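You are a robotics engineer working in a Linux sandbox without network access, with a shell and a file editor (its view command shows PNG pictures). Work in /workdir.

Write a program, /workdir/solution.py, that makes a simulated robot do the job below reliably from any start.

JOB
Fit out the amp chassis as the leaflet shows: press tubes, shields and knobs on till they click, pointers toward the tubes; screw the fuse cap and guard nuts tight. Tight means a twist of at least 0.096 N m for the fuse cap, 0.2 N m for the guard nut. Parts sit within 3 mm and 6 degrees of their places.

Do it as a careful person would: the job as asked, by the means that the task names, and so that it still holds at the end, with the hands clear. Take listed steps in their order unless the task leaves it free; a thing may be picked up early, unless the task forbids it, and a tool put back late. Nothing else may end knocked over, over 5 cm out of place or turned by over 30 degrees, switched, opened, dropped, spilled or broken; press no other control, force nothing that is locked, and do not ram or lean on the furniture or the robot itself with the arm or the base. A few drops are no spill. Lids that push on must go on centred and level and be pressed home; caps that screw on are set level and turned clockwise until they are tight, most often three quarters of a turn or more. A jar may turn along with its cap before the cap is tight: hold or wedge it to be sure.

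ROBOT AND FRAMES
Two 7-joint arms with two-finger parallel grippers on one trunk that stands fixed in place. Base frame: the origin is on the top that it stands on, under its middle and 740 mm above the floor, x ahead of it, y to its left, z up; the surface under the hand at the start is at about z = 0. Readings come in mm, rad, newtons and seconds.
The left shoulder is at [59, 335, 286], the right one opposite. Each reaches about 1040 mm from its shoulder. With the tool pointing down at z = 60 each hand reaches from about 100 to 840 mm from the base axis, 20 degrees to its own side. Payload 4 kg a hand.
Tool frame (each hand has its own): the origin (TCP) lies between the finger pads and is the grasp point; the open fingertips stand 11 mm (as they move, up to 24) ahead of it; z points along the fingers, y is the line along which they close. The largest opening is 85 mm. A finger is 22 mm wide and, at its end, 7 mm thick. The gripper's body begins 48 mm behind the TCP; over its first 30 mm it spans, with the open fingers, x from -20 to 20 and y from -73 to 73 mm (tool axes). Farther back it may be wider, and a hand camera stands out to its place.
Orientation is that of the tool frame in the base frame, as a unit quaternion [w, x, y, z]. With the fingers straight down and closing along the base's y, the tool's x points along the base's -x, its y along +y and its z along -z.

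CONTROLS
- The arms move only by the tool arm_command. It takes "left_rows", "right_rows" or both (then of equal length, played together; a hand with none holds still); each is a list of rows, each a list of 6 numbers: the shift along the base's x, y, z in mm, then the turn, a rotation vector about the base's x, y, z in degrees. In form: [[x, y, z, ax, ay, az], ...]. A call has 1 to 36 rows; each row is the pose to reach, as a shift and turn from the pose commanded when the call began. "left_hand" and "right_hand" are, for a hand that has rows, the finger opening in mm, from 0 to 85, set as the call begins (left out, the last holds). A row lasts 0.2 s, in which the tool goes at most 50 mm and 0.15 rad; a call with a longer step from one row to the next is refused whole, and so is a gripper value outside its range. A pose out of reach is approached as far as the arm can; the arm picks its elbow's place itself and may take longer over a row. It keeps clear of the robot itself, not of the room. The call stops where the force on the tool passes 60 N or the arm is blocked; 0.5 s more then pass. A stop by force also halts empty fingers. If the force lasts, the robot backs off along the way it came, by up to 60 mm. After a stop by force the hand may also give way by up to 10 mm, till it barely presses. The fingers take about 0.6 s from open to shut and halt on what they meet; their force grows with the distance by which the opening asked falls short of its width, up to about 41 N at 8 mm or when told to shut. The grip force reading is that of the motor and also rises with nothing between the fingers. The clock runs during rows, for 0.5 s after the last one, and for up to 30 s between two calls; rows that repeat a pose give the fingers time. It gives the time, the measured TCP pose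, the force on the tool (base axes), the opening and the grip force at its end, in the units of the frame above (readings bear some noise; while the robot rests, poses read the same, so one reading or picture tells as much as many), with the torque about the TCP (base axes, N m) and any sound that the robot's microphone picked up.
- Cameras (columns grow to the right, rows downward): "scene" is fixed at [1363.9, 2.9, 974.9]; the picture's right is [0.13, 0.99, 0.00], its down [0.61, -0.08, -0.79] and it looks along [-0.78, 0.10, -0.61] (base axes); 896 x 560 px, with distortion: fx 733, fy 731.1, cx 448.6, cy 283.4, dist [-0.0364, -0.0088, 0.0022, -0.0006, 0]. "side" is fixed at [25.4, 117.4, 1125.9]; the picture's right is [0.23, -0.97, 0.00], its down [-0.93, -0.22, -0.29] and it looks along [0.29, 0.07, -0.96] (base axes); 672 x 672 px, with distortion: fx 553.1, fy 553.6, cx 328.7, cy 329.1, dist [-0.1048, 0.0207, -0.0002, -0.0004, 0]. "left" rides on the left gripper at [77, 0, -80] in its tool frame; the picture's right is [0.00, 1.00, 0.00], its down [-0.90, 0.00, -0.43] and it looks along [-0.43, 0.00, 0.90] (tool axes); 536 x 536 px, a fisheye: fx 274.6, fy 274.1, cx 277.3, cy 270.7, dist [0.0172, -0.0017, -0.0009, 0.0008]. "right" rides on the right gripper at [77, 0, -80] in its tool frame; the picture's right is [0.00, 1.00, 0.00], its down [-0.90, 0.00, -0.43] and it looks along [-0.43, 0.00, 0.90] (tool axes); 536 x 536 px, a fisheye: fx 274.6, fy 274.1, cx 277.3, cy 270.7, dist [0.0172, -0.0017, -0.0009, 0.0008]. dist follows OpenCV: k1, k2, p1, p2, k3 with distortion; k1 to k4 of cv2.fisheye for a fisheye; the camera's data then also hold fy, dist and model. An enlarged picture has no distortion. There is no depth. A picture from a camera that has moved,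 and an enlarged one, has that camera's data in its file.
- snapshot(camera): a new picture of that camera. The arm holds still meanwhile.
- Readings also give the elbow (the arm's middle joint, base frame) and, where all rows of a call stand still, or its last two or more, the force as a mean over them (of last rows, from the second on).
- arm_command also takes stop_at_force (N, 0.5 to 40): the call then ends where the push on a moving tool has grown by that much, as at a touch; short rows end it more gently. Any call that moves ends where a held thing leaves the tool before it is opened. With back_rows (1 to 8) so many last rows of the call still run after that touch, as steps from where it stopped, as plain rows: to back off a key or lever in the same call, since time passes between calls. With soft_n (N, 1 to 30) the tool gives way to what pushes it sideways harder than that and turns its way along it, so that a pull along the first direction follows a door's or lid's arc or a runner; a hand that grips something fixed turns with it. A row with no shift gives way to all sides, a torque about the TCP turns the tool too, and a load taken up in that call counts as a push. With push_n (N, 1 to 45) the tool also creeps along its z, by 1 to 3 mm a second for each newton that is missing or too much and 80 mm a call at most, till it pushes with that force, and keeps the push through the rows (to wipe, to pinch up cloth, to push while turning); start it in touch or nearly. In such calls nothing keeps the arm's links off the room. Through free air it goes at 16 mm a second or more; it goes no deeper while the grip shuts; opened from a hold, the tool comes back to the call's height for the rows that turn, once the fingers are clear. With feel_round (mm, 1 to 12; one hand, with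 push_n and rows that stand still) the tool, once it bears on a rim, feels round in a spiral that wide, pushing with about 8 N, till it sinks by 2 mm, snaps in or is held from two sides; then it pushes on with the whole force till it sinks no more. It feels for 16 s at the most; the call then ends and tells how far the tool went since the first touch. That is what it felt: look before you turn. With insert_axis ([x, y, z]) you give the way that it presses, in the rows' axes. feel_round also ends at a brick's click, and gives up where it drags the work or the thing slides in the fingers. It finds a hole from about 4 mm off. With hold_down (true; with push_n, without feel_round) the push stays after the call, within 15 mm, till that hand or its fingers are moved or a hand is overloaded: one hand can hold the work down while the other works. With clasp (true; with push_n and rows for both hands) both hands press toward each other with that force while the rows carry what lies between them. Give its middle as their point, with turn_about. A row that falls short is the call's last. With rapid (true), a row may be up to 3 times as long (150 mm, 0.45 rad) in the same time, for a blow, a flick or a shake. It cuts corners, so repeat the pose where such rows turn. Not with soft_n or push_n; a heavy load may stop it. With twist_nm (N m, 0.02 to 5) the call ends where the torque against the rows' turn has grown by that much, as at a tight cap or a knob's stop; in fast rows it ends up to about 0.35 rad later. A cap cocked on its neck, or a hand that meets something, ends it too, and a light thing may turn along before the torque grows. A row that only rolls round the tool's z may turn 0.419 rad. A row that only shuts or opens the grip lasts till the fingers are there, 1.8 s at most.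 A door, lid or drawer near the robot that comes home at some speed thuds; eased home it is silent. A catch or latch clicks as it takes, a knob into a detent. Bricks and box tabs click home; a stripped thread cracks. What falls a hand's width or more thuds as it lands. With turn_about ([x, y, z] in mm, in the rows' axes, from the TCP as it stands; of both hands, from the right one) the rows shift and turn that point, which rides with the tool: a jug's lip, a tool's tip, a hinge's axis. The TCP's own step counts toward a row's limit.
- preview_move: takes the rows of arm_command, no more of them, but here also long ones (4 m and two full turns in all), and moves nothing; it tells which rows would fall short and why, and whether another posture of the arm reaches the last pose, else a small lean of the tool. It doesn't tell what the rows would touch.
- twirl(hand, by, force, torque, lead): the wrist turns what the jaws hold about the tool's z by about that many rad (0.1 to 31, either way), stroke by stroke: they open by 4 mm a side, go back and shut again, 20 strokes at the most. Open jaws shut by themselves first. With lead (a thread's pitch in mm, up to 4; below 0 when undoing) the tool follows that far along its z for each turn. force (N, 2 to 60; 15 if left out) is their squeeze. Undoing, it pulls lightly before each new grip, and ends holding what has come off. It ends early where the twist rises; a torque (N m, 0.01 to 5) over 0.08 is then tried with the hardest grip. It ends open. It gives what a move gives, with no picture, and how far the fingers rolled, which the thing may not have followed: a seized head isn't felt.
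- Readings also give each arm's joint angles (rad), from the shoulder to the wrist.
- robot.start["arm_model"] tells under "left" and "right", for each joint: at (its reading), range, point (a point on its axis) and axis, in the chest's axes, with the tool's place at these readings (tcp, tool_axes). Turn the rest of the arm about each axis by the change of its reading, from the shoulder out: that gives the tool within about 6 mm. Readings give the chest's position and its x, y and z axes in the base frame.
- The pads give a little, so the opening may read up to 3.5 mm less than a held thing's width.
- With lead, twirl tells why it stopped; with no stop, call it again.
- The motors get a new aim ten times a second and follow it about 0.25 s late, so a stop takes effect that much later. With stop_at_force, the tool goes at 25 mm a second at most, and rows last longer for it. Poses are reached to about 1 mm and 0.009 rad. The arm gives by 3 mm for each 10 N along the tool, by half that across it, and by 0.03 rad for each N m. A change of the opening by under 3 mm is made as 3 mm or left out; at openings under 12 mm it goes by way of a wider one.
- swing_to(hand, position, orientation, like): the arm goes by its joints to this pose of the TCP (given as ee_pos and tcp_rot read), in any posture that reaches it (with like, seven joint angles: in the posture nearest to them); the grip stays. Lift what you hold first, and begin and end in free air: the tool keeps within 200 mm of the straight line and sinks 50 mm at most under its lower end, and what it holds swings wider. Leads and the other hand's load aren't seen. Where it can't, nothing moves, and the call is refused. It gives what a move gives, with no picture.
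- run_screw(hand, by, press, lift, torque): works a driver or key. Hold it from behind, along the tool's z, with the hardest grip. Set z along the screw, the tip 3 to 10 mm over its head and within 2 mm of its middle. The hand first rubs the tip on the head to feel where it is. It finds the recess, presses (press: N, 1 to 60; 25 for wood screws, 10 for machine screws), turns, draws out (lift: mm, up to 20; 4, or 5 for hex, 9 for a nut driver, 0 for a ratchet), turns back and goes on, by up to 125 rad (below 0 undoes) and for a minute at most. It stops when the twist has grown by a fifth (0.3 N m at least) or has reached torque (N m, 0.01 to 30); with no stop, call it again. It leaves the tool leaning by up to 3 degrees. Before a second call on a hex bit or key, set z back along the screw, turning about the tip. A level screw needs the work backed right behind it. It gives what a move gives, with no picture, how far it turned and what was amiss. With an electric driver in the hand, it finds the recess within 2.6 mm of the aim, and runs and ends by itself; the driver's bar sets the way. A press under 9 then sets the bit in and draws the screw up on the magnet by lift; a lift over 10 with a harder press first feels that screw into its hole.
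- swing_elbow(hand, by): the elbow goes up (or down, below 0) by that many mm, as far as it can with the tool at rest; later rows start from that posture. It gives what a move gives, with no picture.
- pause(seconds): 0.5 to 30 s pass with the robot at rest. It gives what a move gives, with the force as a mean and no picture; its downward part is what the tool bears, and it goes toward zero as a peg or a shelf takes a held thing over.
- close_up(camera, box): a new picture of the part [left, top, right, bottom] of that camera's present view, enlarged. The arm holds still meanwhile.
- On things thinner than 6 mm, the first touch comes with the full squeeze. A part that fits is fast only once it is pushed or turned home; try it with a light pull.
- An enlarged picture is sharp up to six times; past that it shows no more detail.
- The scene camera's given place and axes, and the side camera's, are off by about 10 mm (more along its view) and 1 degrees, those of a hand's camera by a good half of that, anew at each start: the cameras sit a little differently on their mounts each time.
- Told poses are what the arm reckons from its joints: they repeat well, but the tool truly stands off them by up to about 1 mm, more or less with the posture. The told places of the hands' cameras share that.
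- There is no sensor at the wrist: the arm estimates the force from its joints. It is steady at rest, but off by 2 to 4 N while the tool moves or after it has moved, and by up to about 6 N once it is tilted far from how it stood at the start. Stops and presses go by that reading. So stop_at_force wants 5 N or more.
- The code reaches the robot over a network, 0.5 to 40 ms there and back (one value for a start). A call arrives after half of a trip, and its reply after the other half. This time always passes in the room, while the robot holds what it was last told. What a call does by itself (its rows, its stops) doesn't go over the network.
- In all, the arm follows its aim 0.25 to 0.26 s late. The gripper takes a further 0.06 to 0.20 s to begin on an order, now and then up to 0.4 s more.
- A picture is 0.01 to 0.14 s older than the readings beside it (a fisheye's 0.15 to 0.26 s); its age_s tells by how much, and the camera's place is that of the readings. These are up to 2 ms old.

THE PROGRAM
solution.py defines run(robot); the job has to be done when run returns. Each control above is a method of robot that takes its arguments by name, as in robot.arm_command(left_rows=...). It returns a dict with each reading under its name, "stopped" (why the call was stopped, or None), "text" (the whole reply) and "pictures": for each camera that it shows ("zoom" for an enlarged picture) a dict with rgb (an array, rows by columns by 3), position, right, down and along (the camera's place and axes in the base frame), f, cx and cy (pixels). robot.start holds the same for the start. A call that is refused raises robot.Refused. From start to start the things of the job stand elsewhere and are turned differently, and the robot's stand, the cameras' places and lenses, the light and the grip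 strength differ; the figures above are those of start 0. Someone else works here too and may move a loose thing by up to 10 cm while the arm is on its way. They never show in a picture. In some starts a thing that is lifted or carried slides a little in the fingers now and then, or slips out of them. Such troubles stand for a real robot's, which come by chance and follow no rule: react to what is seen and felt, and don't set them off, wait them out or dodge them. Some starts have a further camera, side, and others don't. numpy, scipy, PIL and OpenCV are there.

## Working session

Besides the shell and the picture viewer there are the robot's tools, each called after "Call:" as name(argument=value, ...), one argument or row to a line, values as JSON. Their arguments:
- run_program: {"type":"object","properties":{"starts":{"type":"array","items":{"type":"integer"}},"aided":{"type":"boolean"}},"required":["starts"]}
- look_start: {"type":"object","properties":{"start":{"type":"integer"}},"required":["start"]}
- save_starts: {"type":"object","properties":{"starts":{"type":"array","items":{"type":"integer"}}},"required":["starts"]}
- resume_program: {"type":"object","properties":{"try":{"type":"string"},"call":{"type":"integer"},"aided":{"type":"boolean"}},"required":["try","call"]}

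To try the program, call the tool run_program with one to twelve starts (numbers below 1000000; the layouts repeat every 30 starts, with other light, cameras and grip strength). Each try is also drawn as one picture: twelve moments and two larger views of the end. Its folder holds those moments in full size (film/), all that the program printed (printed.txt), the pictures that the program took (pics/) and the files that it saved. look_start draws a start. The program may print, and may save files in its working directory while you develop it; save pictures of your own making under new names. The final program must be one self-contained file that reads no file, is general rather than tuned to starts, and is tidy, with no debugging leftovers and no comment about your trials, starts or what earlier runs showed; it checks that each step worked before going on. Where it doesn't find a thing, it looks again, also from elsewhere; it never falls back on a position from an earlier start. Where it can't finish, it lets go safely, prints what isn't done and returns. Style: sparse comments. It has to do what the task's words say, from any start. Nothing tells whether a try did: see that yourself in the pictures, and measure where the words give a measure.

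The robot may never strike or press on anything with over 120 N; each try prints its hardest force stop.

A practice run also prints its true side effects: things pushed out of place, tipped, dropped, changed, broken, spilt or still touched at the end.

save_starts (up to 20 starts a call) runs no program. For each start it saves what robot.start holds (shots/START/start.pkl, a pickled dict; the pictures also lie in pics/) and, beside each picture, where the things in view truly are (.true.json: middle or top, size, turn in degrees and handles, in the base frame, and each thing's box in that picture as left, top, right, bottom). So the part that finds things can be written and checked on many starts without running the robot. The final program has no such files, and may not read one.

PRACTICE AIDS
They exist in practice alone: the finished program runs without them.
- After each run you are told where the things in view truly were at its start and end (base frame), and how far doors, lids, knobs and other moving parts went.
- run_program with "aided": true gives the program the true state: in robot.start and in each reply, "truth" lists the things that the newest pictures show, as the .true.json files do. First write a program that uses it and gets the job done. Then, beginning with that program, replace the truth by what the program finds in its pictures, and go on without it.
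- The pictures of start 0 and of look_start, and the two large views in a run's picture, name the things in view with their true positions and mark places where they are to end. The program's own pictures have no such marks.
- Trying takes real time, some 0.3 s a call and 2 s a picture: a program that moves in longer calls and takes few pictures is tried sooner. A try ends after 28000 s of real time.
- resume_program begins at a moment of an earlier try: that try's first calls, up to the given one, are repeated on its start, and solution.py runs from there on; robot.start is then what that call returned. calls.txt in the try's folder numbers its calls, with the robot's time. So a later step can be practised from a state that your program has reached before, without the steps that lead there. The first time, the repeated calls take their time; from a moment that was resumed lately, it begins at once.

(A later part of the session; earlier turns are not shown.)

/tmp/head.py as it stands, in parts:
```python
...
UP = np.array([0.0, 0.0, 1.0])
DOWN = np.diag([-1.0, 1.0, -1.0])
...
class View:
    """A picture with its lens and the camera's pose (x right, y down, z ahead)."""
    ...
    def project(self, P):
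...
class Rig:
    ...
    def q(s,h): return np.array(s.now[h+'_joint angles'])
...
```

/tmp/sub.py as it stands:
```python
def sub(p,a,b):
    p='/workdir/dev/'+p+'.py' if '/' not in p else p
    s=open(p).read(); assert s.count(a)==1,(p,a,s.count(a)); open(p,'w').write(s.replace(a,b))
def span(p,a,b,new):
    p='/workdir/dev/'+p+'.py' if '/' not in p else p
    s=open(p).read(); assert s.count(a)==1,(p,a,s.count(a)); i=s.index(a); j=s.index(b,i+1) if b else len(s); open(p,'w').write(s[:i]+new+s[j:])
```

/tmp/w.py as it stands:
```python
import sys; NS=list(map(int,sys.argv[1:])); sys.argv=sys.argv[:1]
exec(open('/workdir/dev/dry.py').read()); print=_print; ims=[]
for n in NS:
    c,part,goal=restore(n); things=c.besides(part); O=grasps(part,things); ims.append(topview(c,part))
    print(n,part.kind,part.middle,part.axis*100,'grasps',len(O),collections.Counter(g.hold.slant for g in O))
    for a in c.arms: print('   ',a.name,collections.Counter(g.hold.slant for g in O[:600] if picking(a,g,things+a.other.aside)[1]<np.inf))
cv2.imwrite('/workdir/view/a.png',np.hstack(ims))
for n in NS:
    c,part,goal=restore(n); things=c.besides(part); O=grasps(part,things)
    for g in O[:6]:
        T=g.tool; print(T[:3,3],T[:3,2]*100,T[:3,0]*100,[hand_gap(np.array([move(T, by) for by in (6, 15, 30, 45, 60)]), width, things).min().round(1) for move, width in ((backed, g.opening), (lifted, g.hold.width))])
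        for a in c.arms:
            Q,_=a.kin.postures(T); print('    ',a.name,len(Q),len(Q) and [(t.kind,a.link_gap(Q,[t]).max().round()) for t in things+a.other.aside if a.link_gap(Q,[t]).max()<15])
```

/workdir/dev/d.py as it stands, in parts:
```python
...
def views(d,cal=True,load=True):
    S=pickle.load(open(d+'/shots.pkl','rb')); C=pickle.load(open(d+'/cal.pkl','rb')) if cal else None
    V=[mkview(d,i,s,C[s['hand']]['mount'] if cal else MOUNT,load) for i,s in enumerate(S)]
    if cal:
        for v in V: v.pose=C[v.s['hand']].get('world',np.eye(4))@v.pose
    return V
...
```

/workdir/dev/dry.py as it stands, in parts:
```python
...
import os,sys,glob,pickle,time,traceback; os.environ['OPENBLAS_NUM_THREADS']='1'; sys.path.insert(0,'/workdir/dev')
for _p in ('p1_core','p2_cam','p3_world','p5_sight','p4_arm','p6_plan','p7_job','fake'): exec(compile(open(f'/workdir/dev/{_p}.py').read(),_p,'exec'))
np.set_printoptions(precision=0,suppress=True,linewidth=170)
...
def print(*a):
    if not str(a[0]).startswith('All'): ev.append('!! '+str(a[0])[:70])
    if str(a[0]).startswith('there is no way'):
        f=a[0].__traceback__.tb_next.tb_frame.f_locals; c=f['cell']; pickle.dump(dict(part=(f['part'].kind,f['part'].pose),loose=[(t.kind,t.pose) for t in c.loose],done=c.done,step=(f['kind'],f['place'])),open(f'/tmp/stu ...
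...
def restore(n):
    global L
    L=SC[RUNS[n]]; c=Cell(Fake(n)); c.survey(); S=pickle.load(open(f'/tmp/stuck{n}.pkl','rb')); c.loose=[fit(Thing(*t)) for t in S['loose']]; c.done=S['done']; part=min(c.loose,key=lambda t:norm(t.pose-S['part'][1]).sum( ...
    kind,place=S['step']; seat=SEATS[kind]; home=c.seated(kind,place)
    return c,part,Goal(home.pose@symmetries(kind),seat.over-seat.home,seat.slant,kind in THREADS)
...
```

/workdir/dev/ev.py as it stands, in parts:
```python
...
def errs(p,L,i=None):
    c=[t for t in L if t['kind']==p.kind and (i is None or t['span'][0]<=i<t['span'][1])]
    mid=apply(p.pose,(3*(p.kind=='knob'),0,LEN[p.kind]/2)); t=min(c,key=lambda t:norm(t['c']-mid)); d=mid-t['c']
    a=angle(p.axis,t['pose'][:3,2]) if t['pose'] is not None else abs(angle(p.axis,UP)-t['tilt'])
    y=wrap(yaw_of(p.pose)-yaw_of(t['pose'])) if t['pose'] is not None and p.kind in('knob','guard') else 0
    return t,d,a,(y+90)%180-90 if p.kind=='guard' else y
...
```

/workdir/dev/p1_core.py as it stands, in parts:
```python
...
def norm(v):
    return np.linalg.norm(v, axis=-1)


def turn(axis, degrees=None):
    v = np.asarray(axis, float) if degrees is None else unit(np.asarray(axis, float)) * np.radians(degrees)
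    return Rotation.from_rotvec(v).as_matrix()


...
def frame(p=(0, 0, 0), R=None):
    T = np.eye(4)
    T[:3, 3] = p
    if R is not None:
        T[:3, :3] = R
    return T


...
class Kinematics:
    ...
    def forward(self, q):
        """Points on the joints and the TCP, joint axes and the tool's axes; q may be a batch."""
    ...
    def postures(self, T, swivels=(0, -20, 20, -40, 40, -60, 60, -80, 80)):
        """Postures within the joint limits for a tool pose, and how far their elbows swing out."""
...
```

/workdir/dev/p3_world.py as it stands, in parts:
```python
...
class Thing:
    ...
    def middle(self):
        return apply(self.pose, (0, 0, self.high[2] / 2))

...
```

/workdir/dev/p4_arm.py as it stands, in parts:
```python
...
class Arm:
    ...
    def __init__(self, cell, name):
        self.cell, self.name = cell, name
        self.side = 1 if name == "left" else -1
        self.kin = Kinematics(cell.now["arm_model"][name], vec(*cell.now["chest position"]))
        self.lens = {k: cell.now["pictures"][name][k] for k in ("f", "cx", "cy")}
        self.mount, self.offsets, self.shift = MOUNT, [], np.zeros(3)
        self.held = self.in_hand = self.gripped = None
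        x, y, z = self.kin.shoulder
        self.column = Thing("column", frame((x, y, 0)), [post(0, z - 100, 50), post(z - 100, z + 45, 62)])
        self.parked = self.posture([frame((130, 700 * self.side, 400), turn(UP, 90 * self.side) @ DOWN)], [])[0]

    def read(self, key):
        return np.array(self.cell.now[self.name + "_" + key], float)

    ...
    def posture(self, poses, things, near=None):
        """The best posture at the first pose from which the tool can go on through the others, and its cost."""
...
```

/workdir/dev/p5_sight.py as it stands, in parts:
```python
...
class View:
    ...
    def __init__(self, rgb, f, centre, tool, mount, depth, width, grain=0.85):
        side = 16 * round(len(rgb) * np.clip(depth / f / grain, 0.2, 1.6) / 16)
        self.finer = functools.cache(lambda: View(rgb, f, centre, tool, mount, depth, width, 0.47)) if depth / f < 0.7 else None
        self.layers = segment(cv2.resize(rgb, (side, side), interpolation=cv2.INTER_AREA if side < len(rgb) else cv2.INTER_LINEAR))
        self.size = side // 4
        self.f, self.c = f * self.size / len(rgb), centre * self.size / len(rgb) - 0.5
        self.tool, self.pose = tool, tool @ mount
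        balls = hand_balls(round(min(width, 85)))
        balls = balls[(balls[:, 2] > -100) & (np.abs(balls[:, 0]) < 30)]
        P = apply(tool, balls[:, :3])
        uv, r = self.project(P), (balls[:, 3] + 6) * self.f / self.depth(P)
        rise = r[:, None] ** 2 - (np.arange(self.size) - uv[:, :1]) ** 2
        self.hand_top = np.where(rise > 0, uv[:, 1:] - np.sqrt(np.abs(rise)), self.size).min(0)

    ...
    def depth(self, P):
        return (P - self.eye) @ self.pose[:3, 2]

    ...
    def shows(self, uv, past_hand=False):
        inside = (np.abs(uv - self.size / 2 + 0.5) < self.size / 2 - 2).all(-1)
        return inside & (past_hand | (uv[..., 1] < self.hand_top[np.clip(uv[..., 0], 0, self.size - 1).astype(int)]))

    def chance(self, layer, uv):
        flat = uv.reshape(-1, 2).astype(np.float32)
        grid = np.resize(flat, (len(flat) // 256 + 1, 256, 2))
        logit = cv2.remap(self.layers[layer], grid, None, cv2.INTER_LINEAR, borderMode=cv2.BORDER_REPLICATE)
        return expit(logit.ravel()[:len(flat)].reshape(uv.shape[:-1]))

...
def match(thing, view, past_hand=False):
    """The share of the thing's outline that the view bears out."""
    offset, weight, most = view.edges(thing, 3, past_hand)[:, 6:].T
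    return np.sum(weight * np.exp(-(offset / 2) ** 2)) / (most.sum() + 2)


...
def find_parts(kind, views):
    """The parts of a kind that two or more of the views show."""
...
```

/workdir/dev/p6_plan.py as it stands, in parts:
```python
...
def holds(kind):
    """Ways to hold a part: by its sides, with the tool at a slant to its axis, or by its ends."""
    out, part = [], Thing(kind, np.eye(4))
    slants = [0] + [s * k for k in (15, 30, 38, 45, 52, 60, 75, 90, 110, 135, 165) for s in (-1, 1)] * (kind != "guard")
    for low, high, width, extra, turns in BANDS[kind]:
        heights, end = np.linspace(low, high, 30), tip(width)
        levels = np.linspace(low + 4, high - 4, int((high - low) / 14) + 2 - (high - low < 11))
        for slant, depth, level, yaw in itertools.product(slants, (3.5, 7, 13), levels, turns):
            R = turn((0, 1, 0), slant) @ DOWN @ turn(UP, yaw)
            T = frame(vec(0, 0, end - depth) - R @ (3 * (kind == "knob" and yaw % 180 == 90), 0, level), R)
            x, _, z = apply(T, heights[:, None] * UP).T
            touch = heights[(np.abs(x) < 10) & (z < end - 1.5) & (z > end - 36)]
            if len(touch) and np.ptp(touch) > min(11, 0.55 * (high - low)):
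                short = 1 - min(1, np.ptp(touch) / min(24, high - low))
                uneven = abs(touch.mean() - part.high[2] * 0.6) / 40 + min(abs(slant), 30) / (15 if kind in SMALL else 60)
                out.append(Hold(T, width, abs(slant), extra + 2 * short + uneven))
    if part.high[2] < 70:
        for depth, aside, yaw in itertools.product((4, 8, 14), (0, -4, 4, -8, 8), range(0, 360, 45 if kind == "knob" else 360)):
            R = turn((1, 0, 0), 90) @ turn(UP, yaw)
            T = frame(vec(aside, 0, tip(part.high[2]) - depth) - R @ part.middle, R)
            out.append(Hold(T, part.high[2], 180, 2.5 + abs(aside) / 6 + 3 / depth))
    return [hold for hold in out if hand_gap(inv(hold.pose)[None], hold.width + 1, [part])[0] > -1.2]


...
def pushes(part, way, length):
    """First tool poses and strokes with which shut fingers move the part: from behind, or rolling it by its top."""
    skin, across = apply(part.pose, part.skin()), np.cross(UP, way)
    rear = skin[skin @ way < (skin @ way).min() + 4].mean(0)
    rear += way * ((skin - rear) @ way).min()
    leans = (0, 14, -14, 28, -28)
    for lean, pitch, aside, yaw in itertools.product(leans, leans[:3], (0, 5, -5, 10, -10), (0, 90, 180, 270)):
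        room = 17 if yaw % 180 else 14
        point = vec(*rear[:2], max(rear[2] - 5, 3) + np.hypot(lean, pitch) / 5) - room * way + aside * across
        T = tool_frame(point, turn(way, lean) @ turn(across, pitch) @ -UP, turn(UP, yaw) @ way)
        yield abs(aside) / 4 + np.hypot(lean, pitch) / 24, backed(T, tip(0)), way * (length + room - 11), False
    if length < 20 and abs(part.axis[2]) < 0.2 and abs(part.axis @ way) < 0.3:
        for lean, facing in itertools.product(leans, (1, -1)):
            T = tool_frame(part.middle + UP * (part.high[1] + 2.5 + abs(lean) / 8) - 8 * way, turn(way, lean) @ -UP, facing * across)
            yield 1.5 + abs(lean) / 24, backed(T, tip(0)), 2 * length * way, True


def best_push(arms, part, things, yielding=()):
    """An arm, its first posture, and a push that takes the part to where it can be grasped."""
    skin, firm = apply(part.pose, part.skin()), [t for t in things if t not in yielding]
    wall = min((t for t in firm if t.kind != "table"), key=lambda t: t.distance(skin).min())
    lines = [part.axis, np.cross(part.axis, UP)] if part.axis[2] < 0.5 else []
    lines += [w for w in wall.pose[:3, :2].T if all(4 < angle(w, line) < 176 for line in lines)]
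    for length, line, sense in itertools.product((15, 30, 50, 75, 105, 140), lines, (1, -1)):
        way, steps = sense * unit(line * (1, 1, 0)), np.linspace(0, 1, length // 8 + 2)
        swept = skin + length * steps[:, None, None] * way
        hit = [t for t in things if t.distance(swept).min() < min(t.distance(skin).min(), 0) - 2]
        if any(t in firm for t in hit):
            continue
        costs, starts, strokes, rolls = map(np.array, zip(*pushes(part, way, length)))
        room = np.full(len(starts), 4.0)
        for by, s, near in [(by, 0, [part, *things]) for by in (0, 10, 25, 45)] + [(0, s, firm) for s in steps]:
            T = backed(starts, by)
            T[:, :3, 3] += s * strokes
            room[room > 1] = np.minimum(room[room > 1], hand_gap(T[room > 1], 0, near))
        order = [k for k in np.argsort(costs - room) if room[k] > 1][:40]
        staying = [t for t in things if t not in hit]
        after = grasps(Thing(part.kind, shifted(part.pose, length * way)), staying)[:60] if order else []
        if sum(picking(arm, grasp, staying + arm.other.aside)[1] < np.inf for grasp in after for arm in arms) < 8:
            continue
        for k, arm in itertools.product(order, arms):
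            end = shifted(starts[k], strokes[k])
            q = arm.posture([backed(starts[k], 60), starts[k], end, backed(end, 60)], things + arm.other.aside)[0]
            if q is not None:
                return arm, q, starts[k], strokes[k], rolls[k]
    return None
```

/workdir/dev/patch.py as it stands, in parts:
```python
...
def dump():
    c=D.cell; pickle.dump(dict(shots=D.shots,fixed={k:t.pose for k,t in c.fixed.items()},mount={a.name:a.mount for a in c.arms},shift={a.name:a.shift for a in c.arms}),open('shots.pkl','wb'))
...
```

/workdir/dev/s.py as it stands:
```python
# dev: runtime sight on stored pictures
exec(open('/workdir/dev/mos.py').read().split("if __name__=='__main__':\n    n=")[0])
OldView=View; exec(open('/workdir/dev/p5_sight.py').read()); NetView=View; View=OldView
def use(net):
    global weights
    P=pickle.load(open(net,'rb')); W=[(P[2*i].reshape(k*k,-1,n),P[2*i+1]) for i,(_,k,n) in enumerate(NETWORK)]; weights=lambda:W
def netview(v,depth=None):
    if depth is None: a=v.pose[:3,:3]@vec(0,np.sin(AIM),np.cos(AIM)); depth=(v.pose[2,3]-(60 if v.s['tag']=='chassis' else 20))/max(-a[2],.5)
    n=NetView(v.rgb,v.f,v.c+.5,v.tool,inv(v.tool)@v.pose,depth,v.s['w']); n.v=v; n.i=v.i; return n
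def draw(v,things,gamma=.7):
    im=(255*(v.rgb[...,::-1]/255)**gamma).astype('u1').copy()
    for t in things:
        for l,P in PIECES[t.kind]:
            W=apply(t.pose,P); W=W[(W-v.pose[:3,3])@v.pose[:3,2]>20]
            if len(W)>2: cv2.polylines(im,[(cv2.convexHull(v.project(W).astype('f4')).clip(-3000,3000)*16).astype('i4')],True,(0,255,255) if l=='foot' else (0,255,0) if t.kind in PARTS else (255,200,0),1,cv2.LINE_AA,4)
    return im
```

```bash
cd /workdir && python3 /tmp/w.py 2; cat > /tmp/e.py <<'EOF'
import sys; sys.argv=sys.argv[:1]
exec(open('/workdir/dev/dry.py').read()); print=_print
c,part,goal=restore(2); a=c.arms[0]; print(np.degrees(a.parked),a.kin.forward(a.parked)[0])
EOF
python3 /tmp/e.py
```

```text
2 shield [184. 301.  16.] [100.  -2.   0.] grasps 36 Counter({180: 36})
    left Counter()
    right Counter()
[184. 304.  26.] [ -0. -26. -97.] [ -2. -97.  26.] [np.float64(3.4), np.float64(5.2)]
     left 0 0
     right 24 [('link', np.float64(4.0))]
[184. 306.  25.] [ -1. -50. -87.] [ -2. -87.  50.] [np.float64(3.5), np.float64(6.0)]
     left 0 0
     right 0 0
[184. 305.  30.] [ -0. -26. -97.] [ -2. -97.  26.] [np.float64(3.4), np.float64(5.3)]
     left 0 0
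     right 24 [('link', np.float64(3.0))]
[184. 301.  31.] [   0.   -0. -100.] [  -2. -100.    0.] [np.float64(3.3), np.float64(4.6)]
     left 0 0
     right 30 [('link', np.float64(5.0))]
[184. 308.  29.] [ -1. -50. -87.] [ -2. -87.  50.] [np.float64(3.5), np.float64(6.4)]
     left 0 0
     right 0 0
[184. 305.  31.] [   0.   -0. -100.] [  -2. -100.    0.] [np.float64(3.1), np.float64(6.7)]
     left 0 0
     right 30 [('link', np.float64(3.0))]
[ -20.   23.   90.   82.  -23.   98. -163.] [[ 60. 330. 157.]
 [ 58. 335. 286.]
 [133. 370. 479.]
 [216. 400. 670.]
 [161. 600. 695.]
 [130. 700. 709.]
 [130. 700. 542.]
 [130. 700. 400.]]
```

```bash
cd /workdir && cat > /tmp/e.py <<'EOF'
exec(open('/tmp/sub.py').read())
sub('p4_arm','''        self.parked = self.posture([frame((130, 700 * self.side, 400), turn(UP, 90 * self.side) @ DOWN)], [])[0]
''','''        Q = self.kin.postures(frame((130, 700 * self.side, 400), turn(UP, 90 * self.side) @ DOWN), (-20, 20))[0]
        self.parked = min(Q, key=lambda q: self.kin.forward(q)[0][3, 0] - 100 * q[1] + norm(q - self.q))
''')
sub('p6_plan','itertools.product(leans, leans[:3], (0, 5','itertools.product(leans, leans, (0, 5')
EOF
python3 /tmp/e.py; time python3 dev/dry.py 2 11 13 14 15 16 18 19 20 21 23; tail -1 train.log
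```

```text
2 robot 1630 cpu 37 PUT preamp tube t91>90; PUT shield t90>90; PUT fuse cap t89>90; PUT fuse cap t90>0; PUT knob t0>0
11 robot 1837 cpu 70 PUT preamp tube t113>90; PUT shield t90>90; PUSH! preamp tube 21 x2; PUSH! preamp tube 111; PUT preamp tube t90>90; PUT shield t90>90; PUT knob t0>0 x2
13 robot 1798 cpu 39 PUT power tube t94>90; PUT preamp tube t89>90; PUT shield t90>0; PUT shield t90>90; PUT knob t0>0
14 robot 1407 cpu 29 PUT power tube t93>90; PUT preamp tube t89>90; PUT shield t90>90
15 robot 1712 cpu 40 PUT power tube t93>90; PUT rectifier t90>90; PUT preamp tube t89>90; PUT preamp tube t91>90 x2; PUT shield t90>90; !! there is no way to take the next part
16 robot 1491 cpu 31 PUT guard nut t36>0; PUT preamp tube t90>90; PUT preamp tube t89>90; PUT preamp tube t91>90; PUSH knob 56
18 robot 901 cpu 28 PUT preamp tube t90>90 x2; PUT shield t90>0; !! there is no way to take the next part
19 robot 1740 cpu 35 PUT power tube t94>90; PUT guard nut t34>0; PUT preamp tube t91>90 x2; PUT shield t90>90
20 robot 1532 cpu 41 PUT rectifier t87>90; PUSH power tube 81; PUT power tube t93>90; PUT shield t90>90; PUT shield t90>0
Still running in the background as job /tmp/bash_jobs.1000/dadd8fbf5c81 (pid 5853).
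```

```bash
sleep 100; cat /tmp/bash_jobs.1000/dadd8fbf5c81/stdout | tail -3; cd /workdir; python3 /tmp/w.py 15 18 | cut -c1-200
```

```text
21 robot 1726 cpu 39 PUSH guard nut 143; PUT guard nut t40>0; PUT preamp tube t91>90 x2; PUT fuse cap t90>90; PUT fuse cap t90>0; PUT knob t0>0
23 robot 1336 cpu 24 PUT preamp tube t90>90; PUT shield t90>90; PUT fuse cap t90>0
16499 4888 236.3 13.8 46.3 11.8 15.4 8.9 28.3 7.8 5.9 5.5 16.0 4.5 10.0 5.8 13.7 14.1 7.7 1.4 1.5 18.0
15 knob [ 306. -250.   10.] [  0.   0. 100.] grasps 0 Counter()
    left Counter()
    right Counter()
18 preamp tube [223. 292.  10.] [100.   0.   0.] grasps 4 Counter({180: 4})
    left Counter()
    right Counter()
[223. 300.  24.] [  0. -26. -97.] [ -0. -97.  26.] [np.float64(6.6), np.float64(4.1)]
     left 0 0
     right 0 0
[223. 300.  24.] [  0. -26. -97.] [ -0. -97.  26.] [np.float64(6.0), np.float64(4.1)]
     left 0 0
     right 0 0
[223. 304.  23.] [  0. -26. -97.] [ -0. -97.  26.] [np.float64(4.6), np.float64(6.1)]
     left 0 0
     right 0 0
[223. 304.  23.] [  0. -26. -97.] [ -0. -97.  26.] [np.float64(4.8), np.float64(6.1)]
     left 0 0
     right 0 0
```

View /workdir/view/a.png

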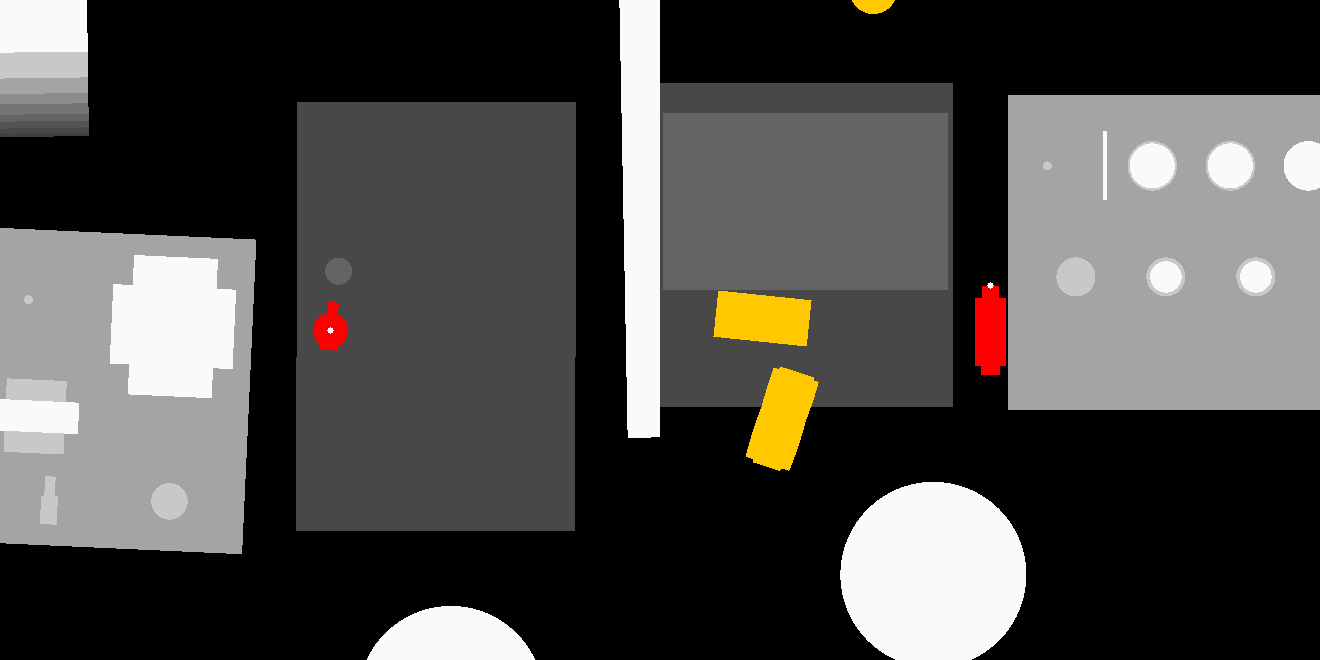

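```bash
cd /workdir && cat > /tmp/e.py <<'EOF'
exec(open('/tmp/sub.py').read())
sub('p6_plan','range(0, 360, 45 if kind == "knob" else 360))','range(0, 360, 45) if kind == "knob" else (0, 7.5))')
sub('p6_plan','for grasp in after for arm in arms) < 8:','for grasp in after for arm in arms) < 4:')
EOF
python3 /tmp/e.py; python3 dev/dry.py 18 25 26 27 28 29; cat dev/ev.py; tail -1 train.log
```

```text
18 robot 2193 cpu 110 PUT preamp tube t90>90 x3; PUT shield t90>90; PUT shield t104>0; PUSH knob 18 x9; !! Not done: knob
25 robot 1285 cpu 25 PUT shield t101>90
26 robot 1382 cpu 25 PUT preamp tube t89>90; PUT preamp tube t91>90
27 robot 1830 cpu 44 PUT guard nut t0>0 x2; PUT preamp tube t90>90; PUT preamp tube t91>90; PUSH preamp tube 111; PUT preamp tube t90>90; PUT shield t90>90; PUT fuse cap t90>0; PUSH knob 21
28 robot 1316 cpu 23 PUT shield t90>90
29 robot 1614 cpu 38 PUSH guard nut 143; PUT guard nut t41>0; PUT preamp tube t91>90 x2; PUT preamp tube t89>90; PUT shield t90>90
# offline check of the runtime sight: ev.py net what runs...
exec(open('/workdir/dev/s.py').read()); use(sys.argv[1]); what=sys.argv[2]; SC=pickle.load(open('/workdir/dev/scenes.pkl','rb'))
class A: pass
def errs(p,L,i=None):
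    c=[t for t in L if t['kind']==p.kind and (i is None or t['span'][0]<=i<t['span'][1])]
    mid=apply(p.pose,(3*(p.kind=='knob'),0,LEN[p.kind]/2)); t=min(c,key=lambda t:norm(t['c']-mid)); d=mid-t['c']
    a=angle(p.axis,t['pose'][:3,2]) if t['pose'] is not None else abs(angle(p.axis,UP)-t['tilt'])
    y=wrap(yaw_of(p.pose)-yaw_of(t['pose'])) if t['pose'] is not None and p.kind in('knob','guard') else 0
    return t,d,a,(y+90)%180-90 if p.kind=='guard' else y
R=[]; 
for n in (map(int,sys.argv[3:]) if sys.argv[3:] else range(30)):
    d=RUNS[n]; L=SC[d]; t0=time.time()
    if 'c' in what:
        V=views(d,False); C=pickle.load(open(d+'/cal.pkl','rb'))
        for h in HANDS:
            arm=A(); arm.mount=MOUNT; W=[netview(v) for v in V if v.s['hand']==h and v.s['tag']=='survey'][:3]
            ch=find_flat('chassis',W); fit(ch,W,FLAT,reaches=(25,18,12,8,5),arm=arm); e0=np.r_[(ch.pose-C[h]['chassis'])[:2,3],wrap(yaw_of(ch.pose)-yaw_of(C[h]['chassis'])),ch.sureness]
            W=[netview(v) for v in V if v.s['hand']==h and v.s['tag']=='chassis']
            for w in W: w.pose=w.tool@arm.mount
            fit(ch,W,vec(9,9,9,1e-5,1e-5,1),reaches=(22,16,12,8,5,4,3,3),arm=arm); M=C[h]['mount']; P=vec(0,0,80)
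            e=np.r_[(ch.pose-C[h]['chassis'])[:3,3],wrap(yaw_of(ch.pose)-yaw_of(C[h]['chassis'])),(arm.mount-M)[:3,3],apply(arm.mount@inv(M),P)-P,ch.sureness]; R.append(e)
            if abs(e0[:3]).max()>8 or abs(e[:4]).max()>1.5: print(n,h[0],e0,e)
    V=views(d) if what!='c' else []
    if 'f' in what or 's' in what: W=[netview(v) for v in V if v.s['tag']=='survey']
    if 'f' in what:
        o=[]
        for k in ('tube tray','parts tray','cable tray','bin','leaflet'):
            f=fit(find_flat(k,W),W,FLAT,reaches=(20,12,8,5,4)); T=[t['pose'] for t in L if t['kind']==k][0]; y=wrap(yaw_of(f.pose)-yaw_of(T))
            o+=[*(f.pose-T)[:2,3],(y+90)%180-90 if k in('cable tray','bin') else y]
        print(n,np.round(o,1),round(time.time()-t0,1))
    if 's' in what:
        seen=[]; o=[]
        for k in PARTS:
            for p in find_parts(k,W):
                t,dd,a,y=errs(p,L)
                if norm(dd)<12: seen.append(id(t)); R.append([norm(dd),a,p.sureness])
                if norm(dd)>=12 and k!='knob': o.append(f'FP {k} {p.middle.round()} {p.sureness:.2f}')
                elif k!='knob' and (norm(dd)>4 or a>15): o.append(f'BAD {k} {norm(dd):.1f} {a:.0f} {p.sureness:.2f}')
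        print(n,o,'MISS',[(t['kind'],t['c'].tolist()) for t in L if t['kind'] in PARTS and id(t) not in seen],round(time.time()-t0,1))
    if 'p' in what:
        for tag,g in itertools.groupby([v for v in V if v.s['tag'] in NAME],lambda v:(v.s['tag'],v.s['hand'])):
            g=list(g)
            for j in range(0,len(g)-2,3):
                W=[netview(v) for v in g[j:j+3]]; k=NAME[tag[0]]; aim=lambda c:sum(angle(c-w.eye,w.pose[:3,:3]@vec(0,np.sin(AIM),np.cos(AIM))) for w in W)
                t=min([t for t in L if t['kind']==k],key=lambda t:aim(t['c'])); F=[p for p in find_parts(k,W) if norm(p.middle-t['c'])<15]
                if not F: print(n,'MISS',k,t['c'],t['tilt']); continue
                _,dd,a,y=errs(F[0],[t]); R.append((list(PARTS).index(k),*dd,a,y,F[0].sureness))
                if norm(dd)>2.2 or a>8 or abs(y)>5 or F[0].sureness<.4: print(n,k,t['c'],t['tilt'],dd,round(a),round(y),round(F[0].sureness,2))
R=np.array(R)
if what=='c': print(R.mean(0),'\n',R.std(0))
if what=='s': print(np.percentile(R,[1,10,50,90,99],axis=0))
if what=='p':
    for i,k in enumerate(PARTS): r=R[R[:,0]==i][:,1:]; print(k,len(r),np.median(r,0),np.percentile(abs(r),90,axis=0))
17999 5393 230.4 14.4 44.9 12.7 16.6 10.6 25.7 4.4 4.3 5.1 12.4 6.1 10.9 5.5 9.5 15.0 8.3 3.5 2.9 17.6
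```

```bash
cd /workdir; (python3 dev/ev.py net2.pkl p > /tmp/ev_p.txt 2>&1 &); python3 dev/ev.py net2.pkl c; python3 dev/ev.py net2.pkl fs 0 1 2 3 4 5 6 7 8 9 10 11; sleep 20; cat /tmp/ev_p.txt
```

```text
[ 0.06 -0.04  0.05 -0.01 -0.12 -0.15 -0.12 -0.   -0.11 -0.07  0.78] 
 [0.11 0.08 0.23 0.06 0.48 0.54 0.34 0.19 0.21 0.28 0.01]
0 [ 0.5 -0.1 -0.  -0.1  0.2  0.   0.8 -0.1 -0.   0.1  3.1 -0.3  0.4  0.6 -0.1] 8.7
0 ['FP rectifier [396. 410.  98.] 0.28', 'FP shield [168. 352.  31.] 0.42', 'FP shield [256. 427.   3.] 0.29', 'BAD fuse 0.4 176 0.35'] MISS [] 11.4
1 [-0.3  0.4 -0.1 -0.   0.1 -0.1 -0.6  0.3  0.  -1.5  2.8  0.3  0.   1.  -0.2] 7.3
1 ['BAD power tube 5.8 6 0.62', 'FP power tube [532. 292.  31.] 0.30', 'FP rectifier [402. 281.  49.] 0.42', 'FP preamp tube [328. 337.  32.] 0.50', 'FP shield [190. 234.  43.] 0.23'] MISS [('shield', [93.0, 172.0, 16.0])] 9.8
2 [-0.5  0.2  0.1  0.2  0.1  0.  -0.7  0.1  0.  -2.1  1.7 -0.7  0.3  0.7 -0.1] 6.5
2 ['FP power tube [359. 364.  66.] 0.26', 'FP power tube [344. 350.  75.] 0.26', 'BAD shield 8.9 0 0.52', 'FP shield [  9.  -7. 133.] 0.21', 'BAD fuse 2.1 173 0.30', 'FP fuse [275. -23.  54.] 0.23', 'FP fuse [331. 259.  71.] 0.22', 'BAD fuse cap 3.6 84 0.33'] MISS [] 8.9
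3 [ 0.1 -0.1 -0.1 -0.2 -0.2 -0.   0.4 -0.6 -0.1 -1.2  2.1  0.2  0.1 -0.4  0. ] 5.8
3 ['FP power tube [471. 399.  -0.] 0.48', 'FP power tube [387. 241.  68.] 0.43', 'FP power tube [385. 255.  98.] 0.37', 'FP power tube [405. 264.  32.] 0.34', 'FP rectifier [458. 320.  10.] 0.29', 'BAD guard nut 1.5 25 0.67', 'FP shield [249. 339.  46.] 0.26', 'FP shield [252. 253.  51.] 0.22'] MISS [] 8.2
4 [-0.2  0.4 -0.1 -0.  -0.2  0.1 -0.2  0.4  0.1 -0.2  3.6  0.3  0.1 -0.1 -0. ] 8.8
4 ['FP power tube [392. 228.  69.] 0.27', 'FP power tube [534. 113.  -0.] 0.24', 'FP rectifier [379. 154.  97.] 0.21', 'FP shield [117. 136.  31.] 0.30', 'FP shield [232. 108.  46.] 0.24', 'BAD fuse 0.5 177 0.30', 'FP fuse [381.   9.  69.] 0.25', 'FP fuse [ 383. -239.   59.] 0.23'] MISS [] 12.1
5 [-0.1  0.1 -0.  -0.2 -0.3  0.  -0.  -0.5 -0.  -0.9  1.9  0.1  0.7  0.9 -0.2] 6.4
5 ['FP power tube [417. 418.  69.] 0.25', 'FP shield [290. 440.  37.] 0.31', 'FP shield [231. 251.  42.] 0.22', 'BAD fuse 1.0 178 0.39', 'FP fuse [386. -44.  54.] 0.23', 'FP fuse [291. -80.  57.] 0.22'] MISS [('knob', [174.49689557225892, -235.22538943712968, 18.5])] 9.4
6 [-0.3  0.2  0.   1.6  0.4 -0.  -0.1  0.2 -0.1 -0.5  3.9  0.3  0.1 -0.3 -0. ] 6.3
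6 ['FP power tube [455. 177.   6.] 0.30'] MISS [] 8.3
7 [ 0.2  0.4  0.   0.2 -0.1 -0.   0.   0.2 -0.  -0.3  1.8  0.3  0.5 -0.  -0.1] 6.8
7 ['FP rectifier [396. 354.  81.] 0.29', 'BAD guard nut 1.7 30 0.60', 'FP preamp tube [331. 410.  71.] 0.37', 'FP preamp tube [349. 455.  23.] 0.28', 'FP shield [226. 305.   9.] 0.31', 'BAD fuse 1.1 172 0.31', 'FP fuse [390. -26.  69.] 0.20'] MISS [] 9.5
8 [ 0.   0.4 -0.   0.1 -0.1 -0.   0.2  0.1 -0.1 -0.9  2.1  0.2 -0.1  0.6 -0.1] 7.3
8 ['FP power tube [440. 454.  11.] 0.22', 'FP rectifier [436. 409.  25.] 0.26', 'BAD guard nut 2.5 68 0.35', 'FP shield [  9. -11. 130.] 0.27', 'BAD fuse 1.0 178 0.33', 'FP fuse [289. -26.  52.] 0.22'] MISS [] 10.2
9 [-0.1  0.3  0.   0.3  0.2 -0.1 -0.3 -0.1  0.1  0.7  0.8  0.8  0.2  0.9  0.1] 7.0
9 ['FP rectifier [406. 184.  49.] 0.35', 'FP rectifier [377. 155. 108.] 0.24', 'BAD guard nut 6.7 52 0.40', 'FP fuse [ 326. -274.   55.] 0.31', 'BAD fuse 1.4 174 0.31'] MISS [] 9.5
10 [-0.  -0.3 -0.1  0.6  0.1 -0.1 -0.4 -1.4 -0.1 -0.9  3.5  0.6  0.1  0.6 -0.1] 6.9
10 ['FP power tube [500. 253.  26.] 0.36', 'FP power tube [421. 148.  20.] 0.22', 'FP rectifier [398. 291.  12.] 0.47', 'FP rectifier [390. 252. 104.] 0.25', 'BAD preamp tube 4.2 7 0.60', 'FP preamp tube [322. 257.  63.] 0.55', 'FP preamp tube [442. 158.  24.] 0.44', 'FP preamp tube [334. 285.  26.] 0.41', 'FP shield [254. 182.  44.] 0.36', 'BAD fuse 1.6 176 0.39', 'BAD fuse cap 0.3 90 0.56'] MISS [] 10.1
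11 [-0.7 -0.2  0.  -0.2 -0.2  0.1 -1.5 -0.5 -0.1 -0.7  2.1  0.2  0.6  0.3 -0.1] 8.2
11 ['FP power tube [388. 354.  30.] 0.39', 'FP power tube [335. 304.  96.] 0.22', 'BAD preamp tube 4.2 9 0.62', 'FP preamp tube [316. 364.  34.] 0.27', 'FP preamp tube [278. 153.  -0.] 0.25', 'FP preamp tube [326. 368.  26.] 0.21', 'FP shield [-10.  -0. 137.] 0.22', 'BAD fuse 2.0 176 0.35', 'FP fuse [394.  94.  58.] 0.24'] MISS [] 11.9
Traceback (most recent call last):
  File "/workdir/dev/ev.py", line 45, in <module>
    t=min([t for t in L if t['kind']==k],key=lambda t:aim(t['c'])); F=[p for p in find_parts(k,W) if norm(p.middle-t['c'])<15]
                                                                                  ~~~~~~~~~~^^^^^
  File "<string>", line 248, in find_parts
  File "<string>", line 73, in suited
  File "<string>", line 60, in <lambda>
TypeError: View.__init__() takes 3 positional arguments but 9 were given
```

```bash
cd /workdir && cat > /tmp/e.py <<'EOF'
exec(open('/tmp/sub.py').read())
sub('p5_sight','lambda: View(rgb, f','lambda: type(self)(rgb, f')
EOF
python3 /tmp/e.py; (python3 dev/ev.py net2.pkl p > /tmp/ev_p.txt 2>&1 &) ; cat > /tmp/g.py <<'EOF'
import sys; sys.argv=['x','net2.pkl','z']+['0']*0
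exec(open('/workdir/dev/ev.py').read().split("R=[]; ")[0]); out=[]
for n in range(30):
    d=RUNS[n]; L=SC[d]; W=[netview(v) for v in views(d) if v.s['tag']=='survey']
    for k in PARTS:
        for p in find_parts(k,W):
            t,dd,a,y=errs(p,L)
            if k=='knob':
                t=min([t for t in L if t['kind']==k],key=lambda t:norm((t['c']-p.middle)[:2])); dd=(t['c']-p.middle)*(1,1,.5)
            sh=[w for w in W if w.shows(w.project(p.middle)) and w.depth(p.middle)>50]
            out.append((n,k,p.pose,norm(dd),a,p.sureness,[match(p,w) for w in sh],[float(w.chance('core',w.project(p.middle[None]))[0]) for w in sh],[float(w.chance(PIECES[k][0][0],w.project(p.middle[None]))[0]) for w in sh]))
pickle.dump(out,open('/tmp/ghost.pkl','wb'))
EOF
python3 /tmp/g.py; cat /tmp/ev_p.txt
```

```text
0 fuse [ 395. -205.   24.] 0 [-0.68 -0.06  0.57] 178 0 0.44
0 guard nut [ 471. -281.   15.] 0 [-1.27 -0.27  5.56] 148 0 0.69
0 knob [ 232. -202.   19.] 0 [-1.98 -2.78 -7.03] 72 -54 0.29
1 preamp tube [421. 381.  10.] 91 [ 0.39  1.37 -0.84] 8 0 0.7
1 preamp tube [269. 146.  10.] 89 [ 0.96  0.79 -1.2 ] 13 0 0.54
1 MISS shield [181. 205.  16.] 90
1 fuse [ 395. -355.   24.] 0 [ 0.22  0.65 -1.3 ] 178 0 0.44
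1 guard nut [ 515. -409.   12.] 53 [ 0.49  0.38 -2.26] 1 0 0.5
1 knob [ 239. -345.   19.] 0 [ 3.27 -0.88 10.52] 80 -33 0.39
2 preamp tube [408. 410.  10.] 89 [ 1.28  0.63 -0.12] 13 0 0.68
2 fuse [ 345. -205.   24.] 0 [-0.92 -0.84 -1.65] 175 0 0.54
2 guard nut [ 354. -268.   15.] 0 [-0.15 -0.78 -1.28] 11 0 0.79
2 knob [ 124. -164.   11.] 0 [-1.45  3.36  8.55] 28 -3 0.48
3 power tube [464. 390.  19.] 86 [ 0.47  0.62 -2.52] 5 0 0.65
3 fuse [ 395. -305.   24.] 0 [-0.83 -0.65 -1.48] 177 0 0.46
3 guard nut [ 463. -262.    7.] 0 [-1.54 -1.28  3.58] 129 0 0.73
3 guard nut [ 463. -262.    7.] 0 [-1.36 -0.91  1.89] 132 0 0.77
3 knob [ 207. -308.   11.] 0 [-0.01  2.69  2.36] 12 166 0.4
4 preamp tube [385. 283.  10.] 91 [ 1.25  0.68 -1.16] 11 0 0.67
4 guard nut [ 460. -512.   15.] 0 [ 1.35 -1.49  5.28] 63 0 0.32
4 guard nut [ 525. -451.    7.] 0 [4.06 3.38 0.58] 71 0 0.3
5 preamp tube [285. 260.  17.] 114 [-0.41  0.96  1.03] 9 0 0.6
5 fuse [ 405. -263.   24.] 0 [-0.02  0.12 -0.47] 178 0 0.53
5 guard nut [ 502. -322.   15.] 0 [ 1.28 -0.41 -1.66] 112 0 0.53
6 preamp tube [323. 143.  10.] 91 [0.96 0.07 0.4 ] 10 0 0.68
6 fuse cap [ 398. -391.   20.] 0 [-1.8  -1.32 -0.4 ] 0 0 0.82
6 fuse [ 395. -355.   24.] 0 [-1.7  -2.3  -1.57] 178 0 0.51
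6 guard nut [ 505. -426.   15.] 0 [-1.83 -1.29 -0.4 ] 0 0 0.78
6 knob [ 180. -356.   11.] 0 [-1.48 -1.29  2.7 ] 2 -1 0.63
7 fuse [ 395. -255.   24.] 0 [ 0.    0.22 -1.8 ] 179 0 0.48
8 preamp tube [385. 252.  10.] 90 [ 0.97 -0.06 -0.36] 8 0 0.67
8 rectifier [444. 397.  30.] 68 [-0.33 -0.14 -2.25] 5 0 0.62
8 fuse [ 395. -255.   24.] 0 [-0.43 -0.32 -4.31] 3 0 0.44
8 fuse cap [ 386. -203.   12.] 89 [ 0.66 -0.71 -1.32] 92 0 0.31
8 guard nut [ 422. -317.   15.] 0 [0.18 0.48 0.89] 116 0 0.56
8 knob [ 293. -269.   19.] 0 [ 0.3  -1.39  6.79] 57 -13 0.38
8 guard nut [ 524. -298.    7.] 0 [-0.87 -1.63  2.47] 134 0 0.68
9 fuse [ 402. -468.   24.] 0 [-0.29 -0.29 -0.38] 178 0 0.46
9 knob [ 277. -444.   19.] 0 [ 2.11  3.54 -2.06] 94 63 0.39
10 preamp tube [325. 265.  47.] 0 [ 0.36  1.99 -3.28] 3 0 0.66
10 power tube [504. 260.  16.] 93 [ 0.89  0.67 -3.99] 2 0 0.67
10 knob [ 202. -435.   11.] 0 [-4.85 -2.31 10.38] 90 96 0.4
10 guard nut [ 454. -318.   10.] 44 [ 0.79 -0.52 -0.81] 8 0 0.66
10 guard nut [ 421. -415.   15.] 0 [-0.65  0.77  2.82] 129 0 0.73
11 power tube [392. 330.  57.] 0 [-0.37 -0.69 -4.38] 1 0 0.7
11 rectifier [498. 350.  17.] 89 [ 0.01 -0.48  2.32] 5 0 0.75
11 fuse [ 405. -357.   24.] 0 [ 0.19 -0.02 -0.29] 178 0 0.53
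11 guard nut [ 495. -360.   15.] 0 [-1.11 -0.31  3.5 ] 126 0 0.72
11 knob [ 214. -331.   11.] 0 [-5.96  2.38 -1.41] 81 168 0.4
12 power tube [474. 405.  16.] 94 [-0.43 -0.08 -3.49] 2 0 0.69
12 shield [240. 347.  16.] 90 [-2.13 -0.76 -4.  ] 35 0 0.51
12 guard nut [ 420. -210.   15.] 0 [0.02 0.11 0.38] 15 0 0.79
12 fuse [ 395. -155.   24.] 0 [-0.74  0.36 -0.25] 177 0 0.46
12 knob [ 258. -189.   19.] 0 [0.17 0.39 6.79] 141 5 0.46
12 knob [ 198. -174.   11.] 0 [-4.69 -5.68 -1.75] 70 -175 0.41
13 preamp tube [213. 420.  18.] 83 [-0.98  0.52  1.43] 9 0 0.66
13 fuse [ 345. -305.   24.] 0 [-0.13  0.88 -1.19] 178 0 0.53
13 guard nut [ 243. -431.   15.] 0 [1.84 3.61 3.09] 71 0 0.3
13 knob [ 127. -269.   11.] 0 [-7.39  1.31 -5.04] 82 -129 0.44
14 guard nut [ 460. -355.   15.] 0 [1.77 0.21 4.66] 68 0 0.32
14 guard nut [ 521. -401.    8.] 13 [-0.61  0.13  0.3 ] 25 0 0.78
14 knob [ 264. -329.   19.] 0 [-0.97 -0.91 -4.5 ] 129 -174 0.37
15 preamp tube [200. 478.  10.] 91 [-0.49  0.95  3.16] 10 0 0.67
15 guard nut [ 351. -326.   15.] 0 [-0.16  0.87  3.73] 140 0 0.73
16 preamp tube [495. 468.  10.] 91 [0.03 0.93 0.25] 11 0 0.67
16 fuse [ 395. -155.   24.] 0 [-0.81 -0.58 -5.11] 4 0 0.45
16 knob [ 181. -188.   11.] 0 [-1.27 -7.46 -2.85] 74 167 0.4
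17 preamp tube [329. 194.  47.] 0 [ 0.54 -0.18 -4.18] 2 0 0.7
17 preamp tube [350. 371.  10.] 91 [ 0.74 -0.39  0.84] 11 0 0.72
17 shield [224. 354.  24.] 90 [-0.24 -1.5  -7.05] 25 0 0.56
17 guard nut [ 523. -404.   12.] 90 [0.18 0.2  0.3 ] 2 0 0.36
17 knob [ 283. -418.   19.] 0 [ 1.41 -0.14 -7.47] 133 -179 0.35
18 shield [231. 444.  24.] 90 [-0.79 -0.63 -0.71] 11 0 0.57
18 fuse [ 345. -205.   24.] 0 [-0.35  0.25 -0.93] 179 0 0.48
18 guard nut [ 378. -199.   15.] 0 [0.83 0.6  5.24] 154 0 0.66
18 guard nut [ 410. -262.   15.] 0 [ 0.02 -0.31 -0.11] 12 0 0.79
19 power tube [380. 196.  16.] 94 [-0.16 -0.08  4.15] 8 0 0.55
19 knob [ 184. -290.   19.] 0 [-3.66  3.6   7.08] 77 54 0.37
20 rectifier [417. 315.  27.] 87 [ 0.52 -0.13  3.  ] 3 0 0.6
20 power tube [338. 279.  16.] 93 [-0.42 -0.8  -4.2 ] 5 0 0.63
20 fuse [ 395. -455.   24.] 0 [-0.36 -0.31 -0.04] 179 0 0.52
20 guard nut [ 516. -520.   11.] 50 [-0.68  0.07 -2.21] 3 0 0.37
20 guard nut [ 522. -445.    7.] 0 [-1.54 -0.82  3.25] 132 0 0.68
20 knob [ 206. -421.   13.] 23 [-2.88  0.92 -1.48] 1 0 0.47
21 preamp tube [480. 385.  10.] 89 [ 0.45  1.41 -0.35] 9 0 0.7
21 fuse [ 395. -305.   24.] 0 [ 0.98 -0.31 -0.49] 178 0 0.49
21 guard nut [ 506. -346.   15.] 0 [ 0.76 -0.68 -0.1 ] 11 0 0.77
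21 knob [ 246. -339.   19.] 0 [0.76 0.58 4.66] 7 -2 0.56
22 fuse [ 395. -455.   24.] 0 [ 0.03 -0.66 -0.92] 178 0 0.48
22 guard nut [ 436. -457.   15.] 0 [0.97 0.97 8.31] 62 0 0.32
22 knob [ 169. -425.   11.] 0 [ 3.14 -5.13 -0.4 ] 0 170 0.39
23 preamp tube [331. 476.  10.] 90 [-0.67  1.06  0.99] 10 0 0.63
23 power tube [463. 292.  35.] 58 [ 0.76 -0.73 -2.16] 6 0 0.6
23 guard nut [ 403. -318.   15.] 0 [-0.99 -1.16  4.28] 140 0 0.76
23 fuse [ 395. -255.   24.] 0 [-0.53 -1.07 -3.13] 6 0 0.46
23 fuse cap [ 536. -248.   12.] 90 [ 1.06 -0.    0.65] 80 0 0.34
23 guard nut [ 517. -322.   10.] 41 [ 1.02 -0.64 -2.21] 1 0 0.68
24 fuse [ 345. -105.   24.] 0 [ 1.02  0.05 -3.06] 177 0 0.49
24 knob [156. -89.  13.] 24 [-1.46 -0.32  0.76] 14 1 0.5
25 fuse [ 401. -217.   24.] 0 [ 0.21 -0.06 -4.25] 176 0 0.51
25 guard nut [ 467. -165.    7.] 0 [ 3.66  3.87 -1.17] 77 0 0.3
25 guard nut [ 514. -179.    8.] 15 [ 0.27 -0.25  6.95] 140 0 0.77
25 knob [ 194. -244.   11.] 0 [4.39 3.93 0.28] 73 -48 0.33
26 shield [196. 380.  16.] 90 [1.97 0.77 7.9 ] 0 0 0.47
26 fuse [ 395. -255.   24.] 0 [-0.11 -0.66 -1.44] 178 0 0.51
26 guard nut [ 460. -312.   15.] 0 [-1.1  -1.2   5.87] 38 0 0.63
27 guard nut [ 395. -441.   15.] 0 [0.28 1.37 4.09] 143 0 0.68
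27 fuse [ 403. -368.   24.] 0 [-0.59  0.07 -8.  ] 0 0 0.47
27 knob [ 172. -327.   11.] 0 [-1.38  1.72 15.79] 73 -1 0.4
28 fuse [ 395. -355.   24.] 0 [-0.4   0.21 -2.35] 177 0 0.51
28 guard nut [ 486. -326.   15.] 0 [ 2.77  2.38 -2.7 ] 90 0 0.38
28 guard nut [ 524. -422.    7.] 0 [-1.09 -0.03  3.98] 30 0 0.66
29 preamp tube [328. 375.  10.] 91 [ 0.32  0.25 -0.19] 10 0 0.7
29 rectifier [528. 202.  18.] 88 [-0.92  0.17  3.36] 2 0 0.72
29 fuse [ 395. -355.   24.] 0 [-2.54 -2.83 -4.75] 176 0 0.48
29 guard nut [ 473. -424.   15.] 0 [-4.33 -1.22 13.28] 57 0 0.39
29 fuse cap [ 524. -431.   12.] 0 [ 0.88 -1.94 -4.37] 49 0 0.44
29 guard nut [ 318. -317.   10.] 41 [-5.68 -0.57  8.92] 95 0 0.42
29 knob [ 180. -435.   11.] 0 [-3.25 -2.03  9.01] 98 20 0.36
power tube 60 [-0.07  0.08  0.    0.51  0.    0.66] [0.89 0.99 2.2  3.52 0.   0.71]
rectifier 30 [ 0.11 -0.15 -0.2   0.26  0.    0.71] [0.92 0.87 2.26 4.74 0.   0.74]
guard 30 [-0.36 -0.38 -0.11  0.38  0.03  0.5 ] [0.93 1.15 0.75 1.31 0.38 0.55]
guard nut 56 [ 0.05 -0.08 -0.27 11.29  0.    0.73] [  1.84   1.43   5.42 136.71   0.     0.8 ]
preamp tube 88 [0.1  0.27 0.4  1.79 0.   0.68] [1.15 1.15 1.23 9.43 0.   0.71]
shield 88 [-0.03  0.18 -0.1   0.72  0.    0.63] [1.08 0.84 0.41 2.81 0.   0.69]
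fuse 30 [ -0.35  -0.25  -1.06 177.08   0.     0.48] [  1.06   0.97   4.36 178.49   0.     0.53]
fuse cap 27 [ 0.03 -0.07 -0.4   0.    0.    0.75] [ 1.05  0.84  0.86 21.65  0.    0.8 ]
knob 30 [-0.55 -0.   -0.4  63.64 -0.16  0.41] [  4.71   4.05   9.15 100.85 169.97   0.62]
```

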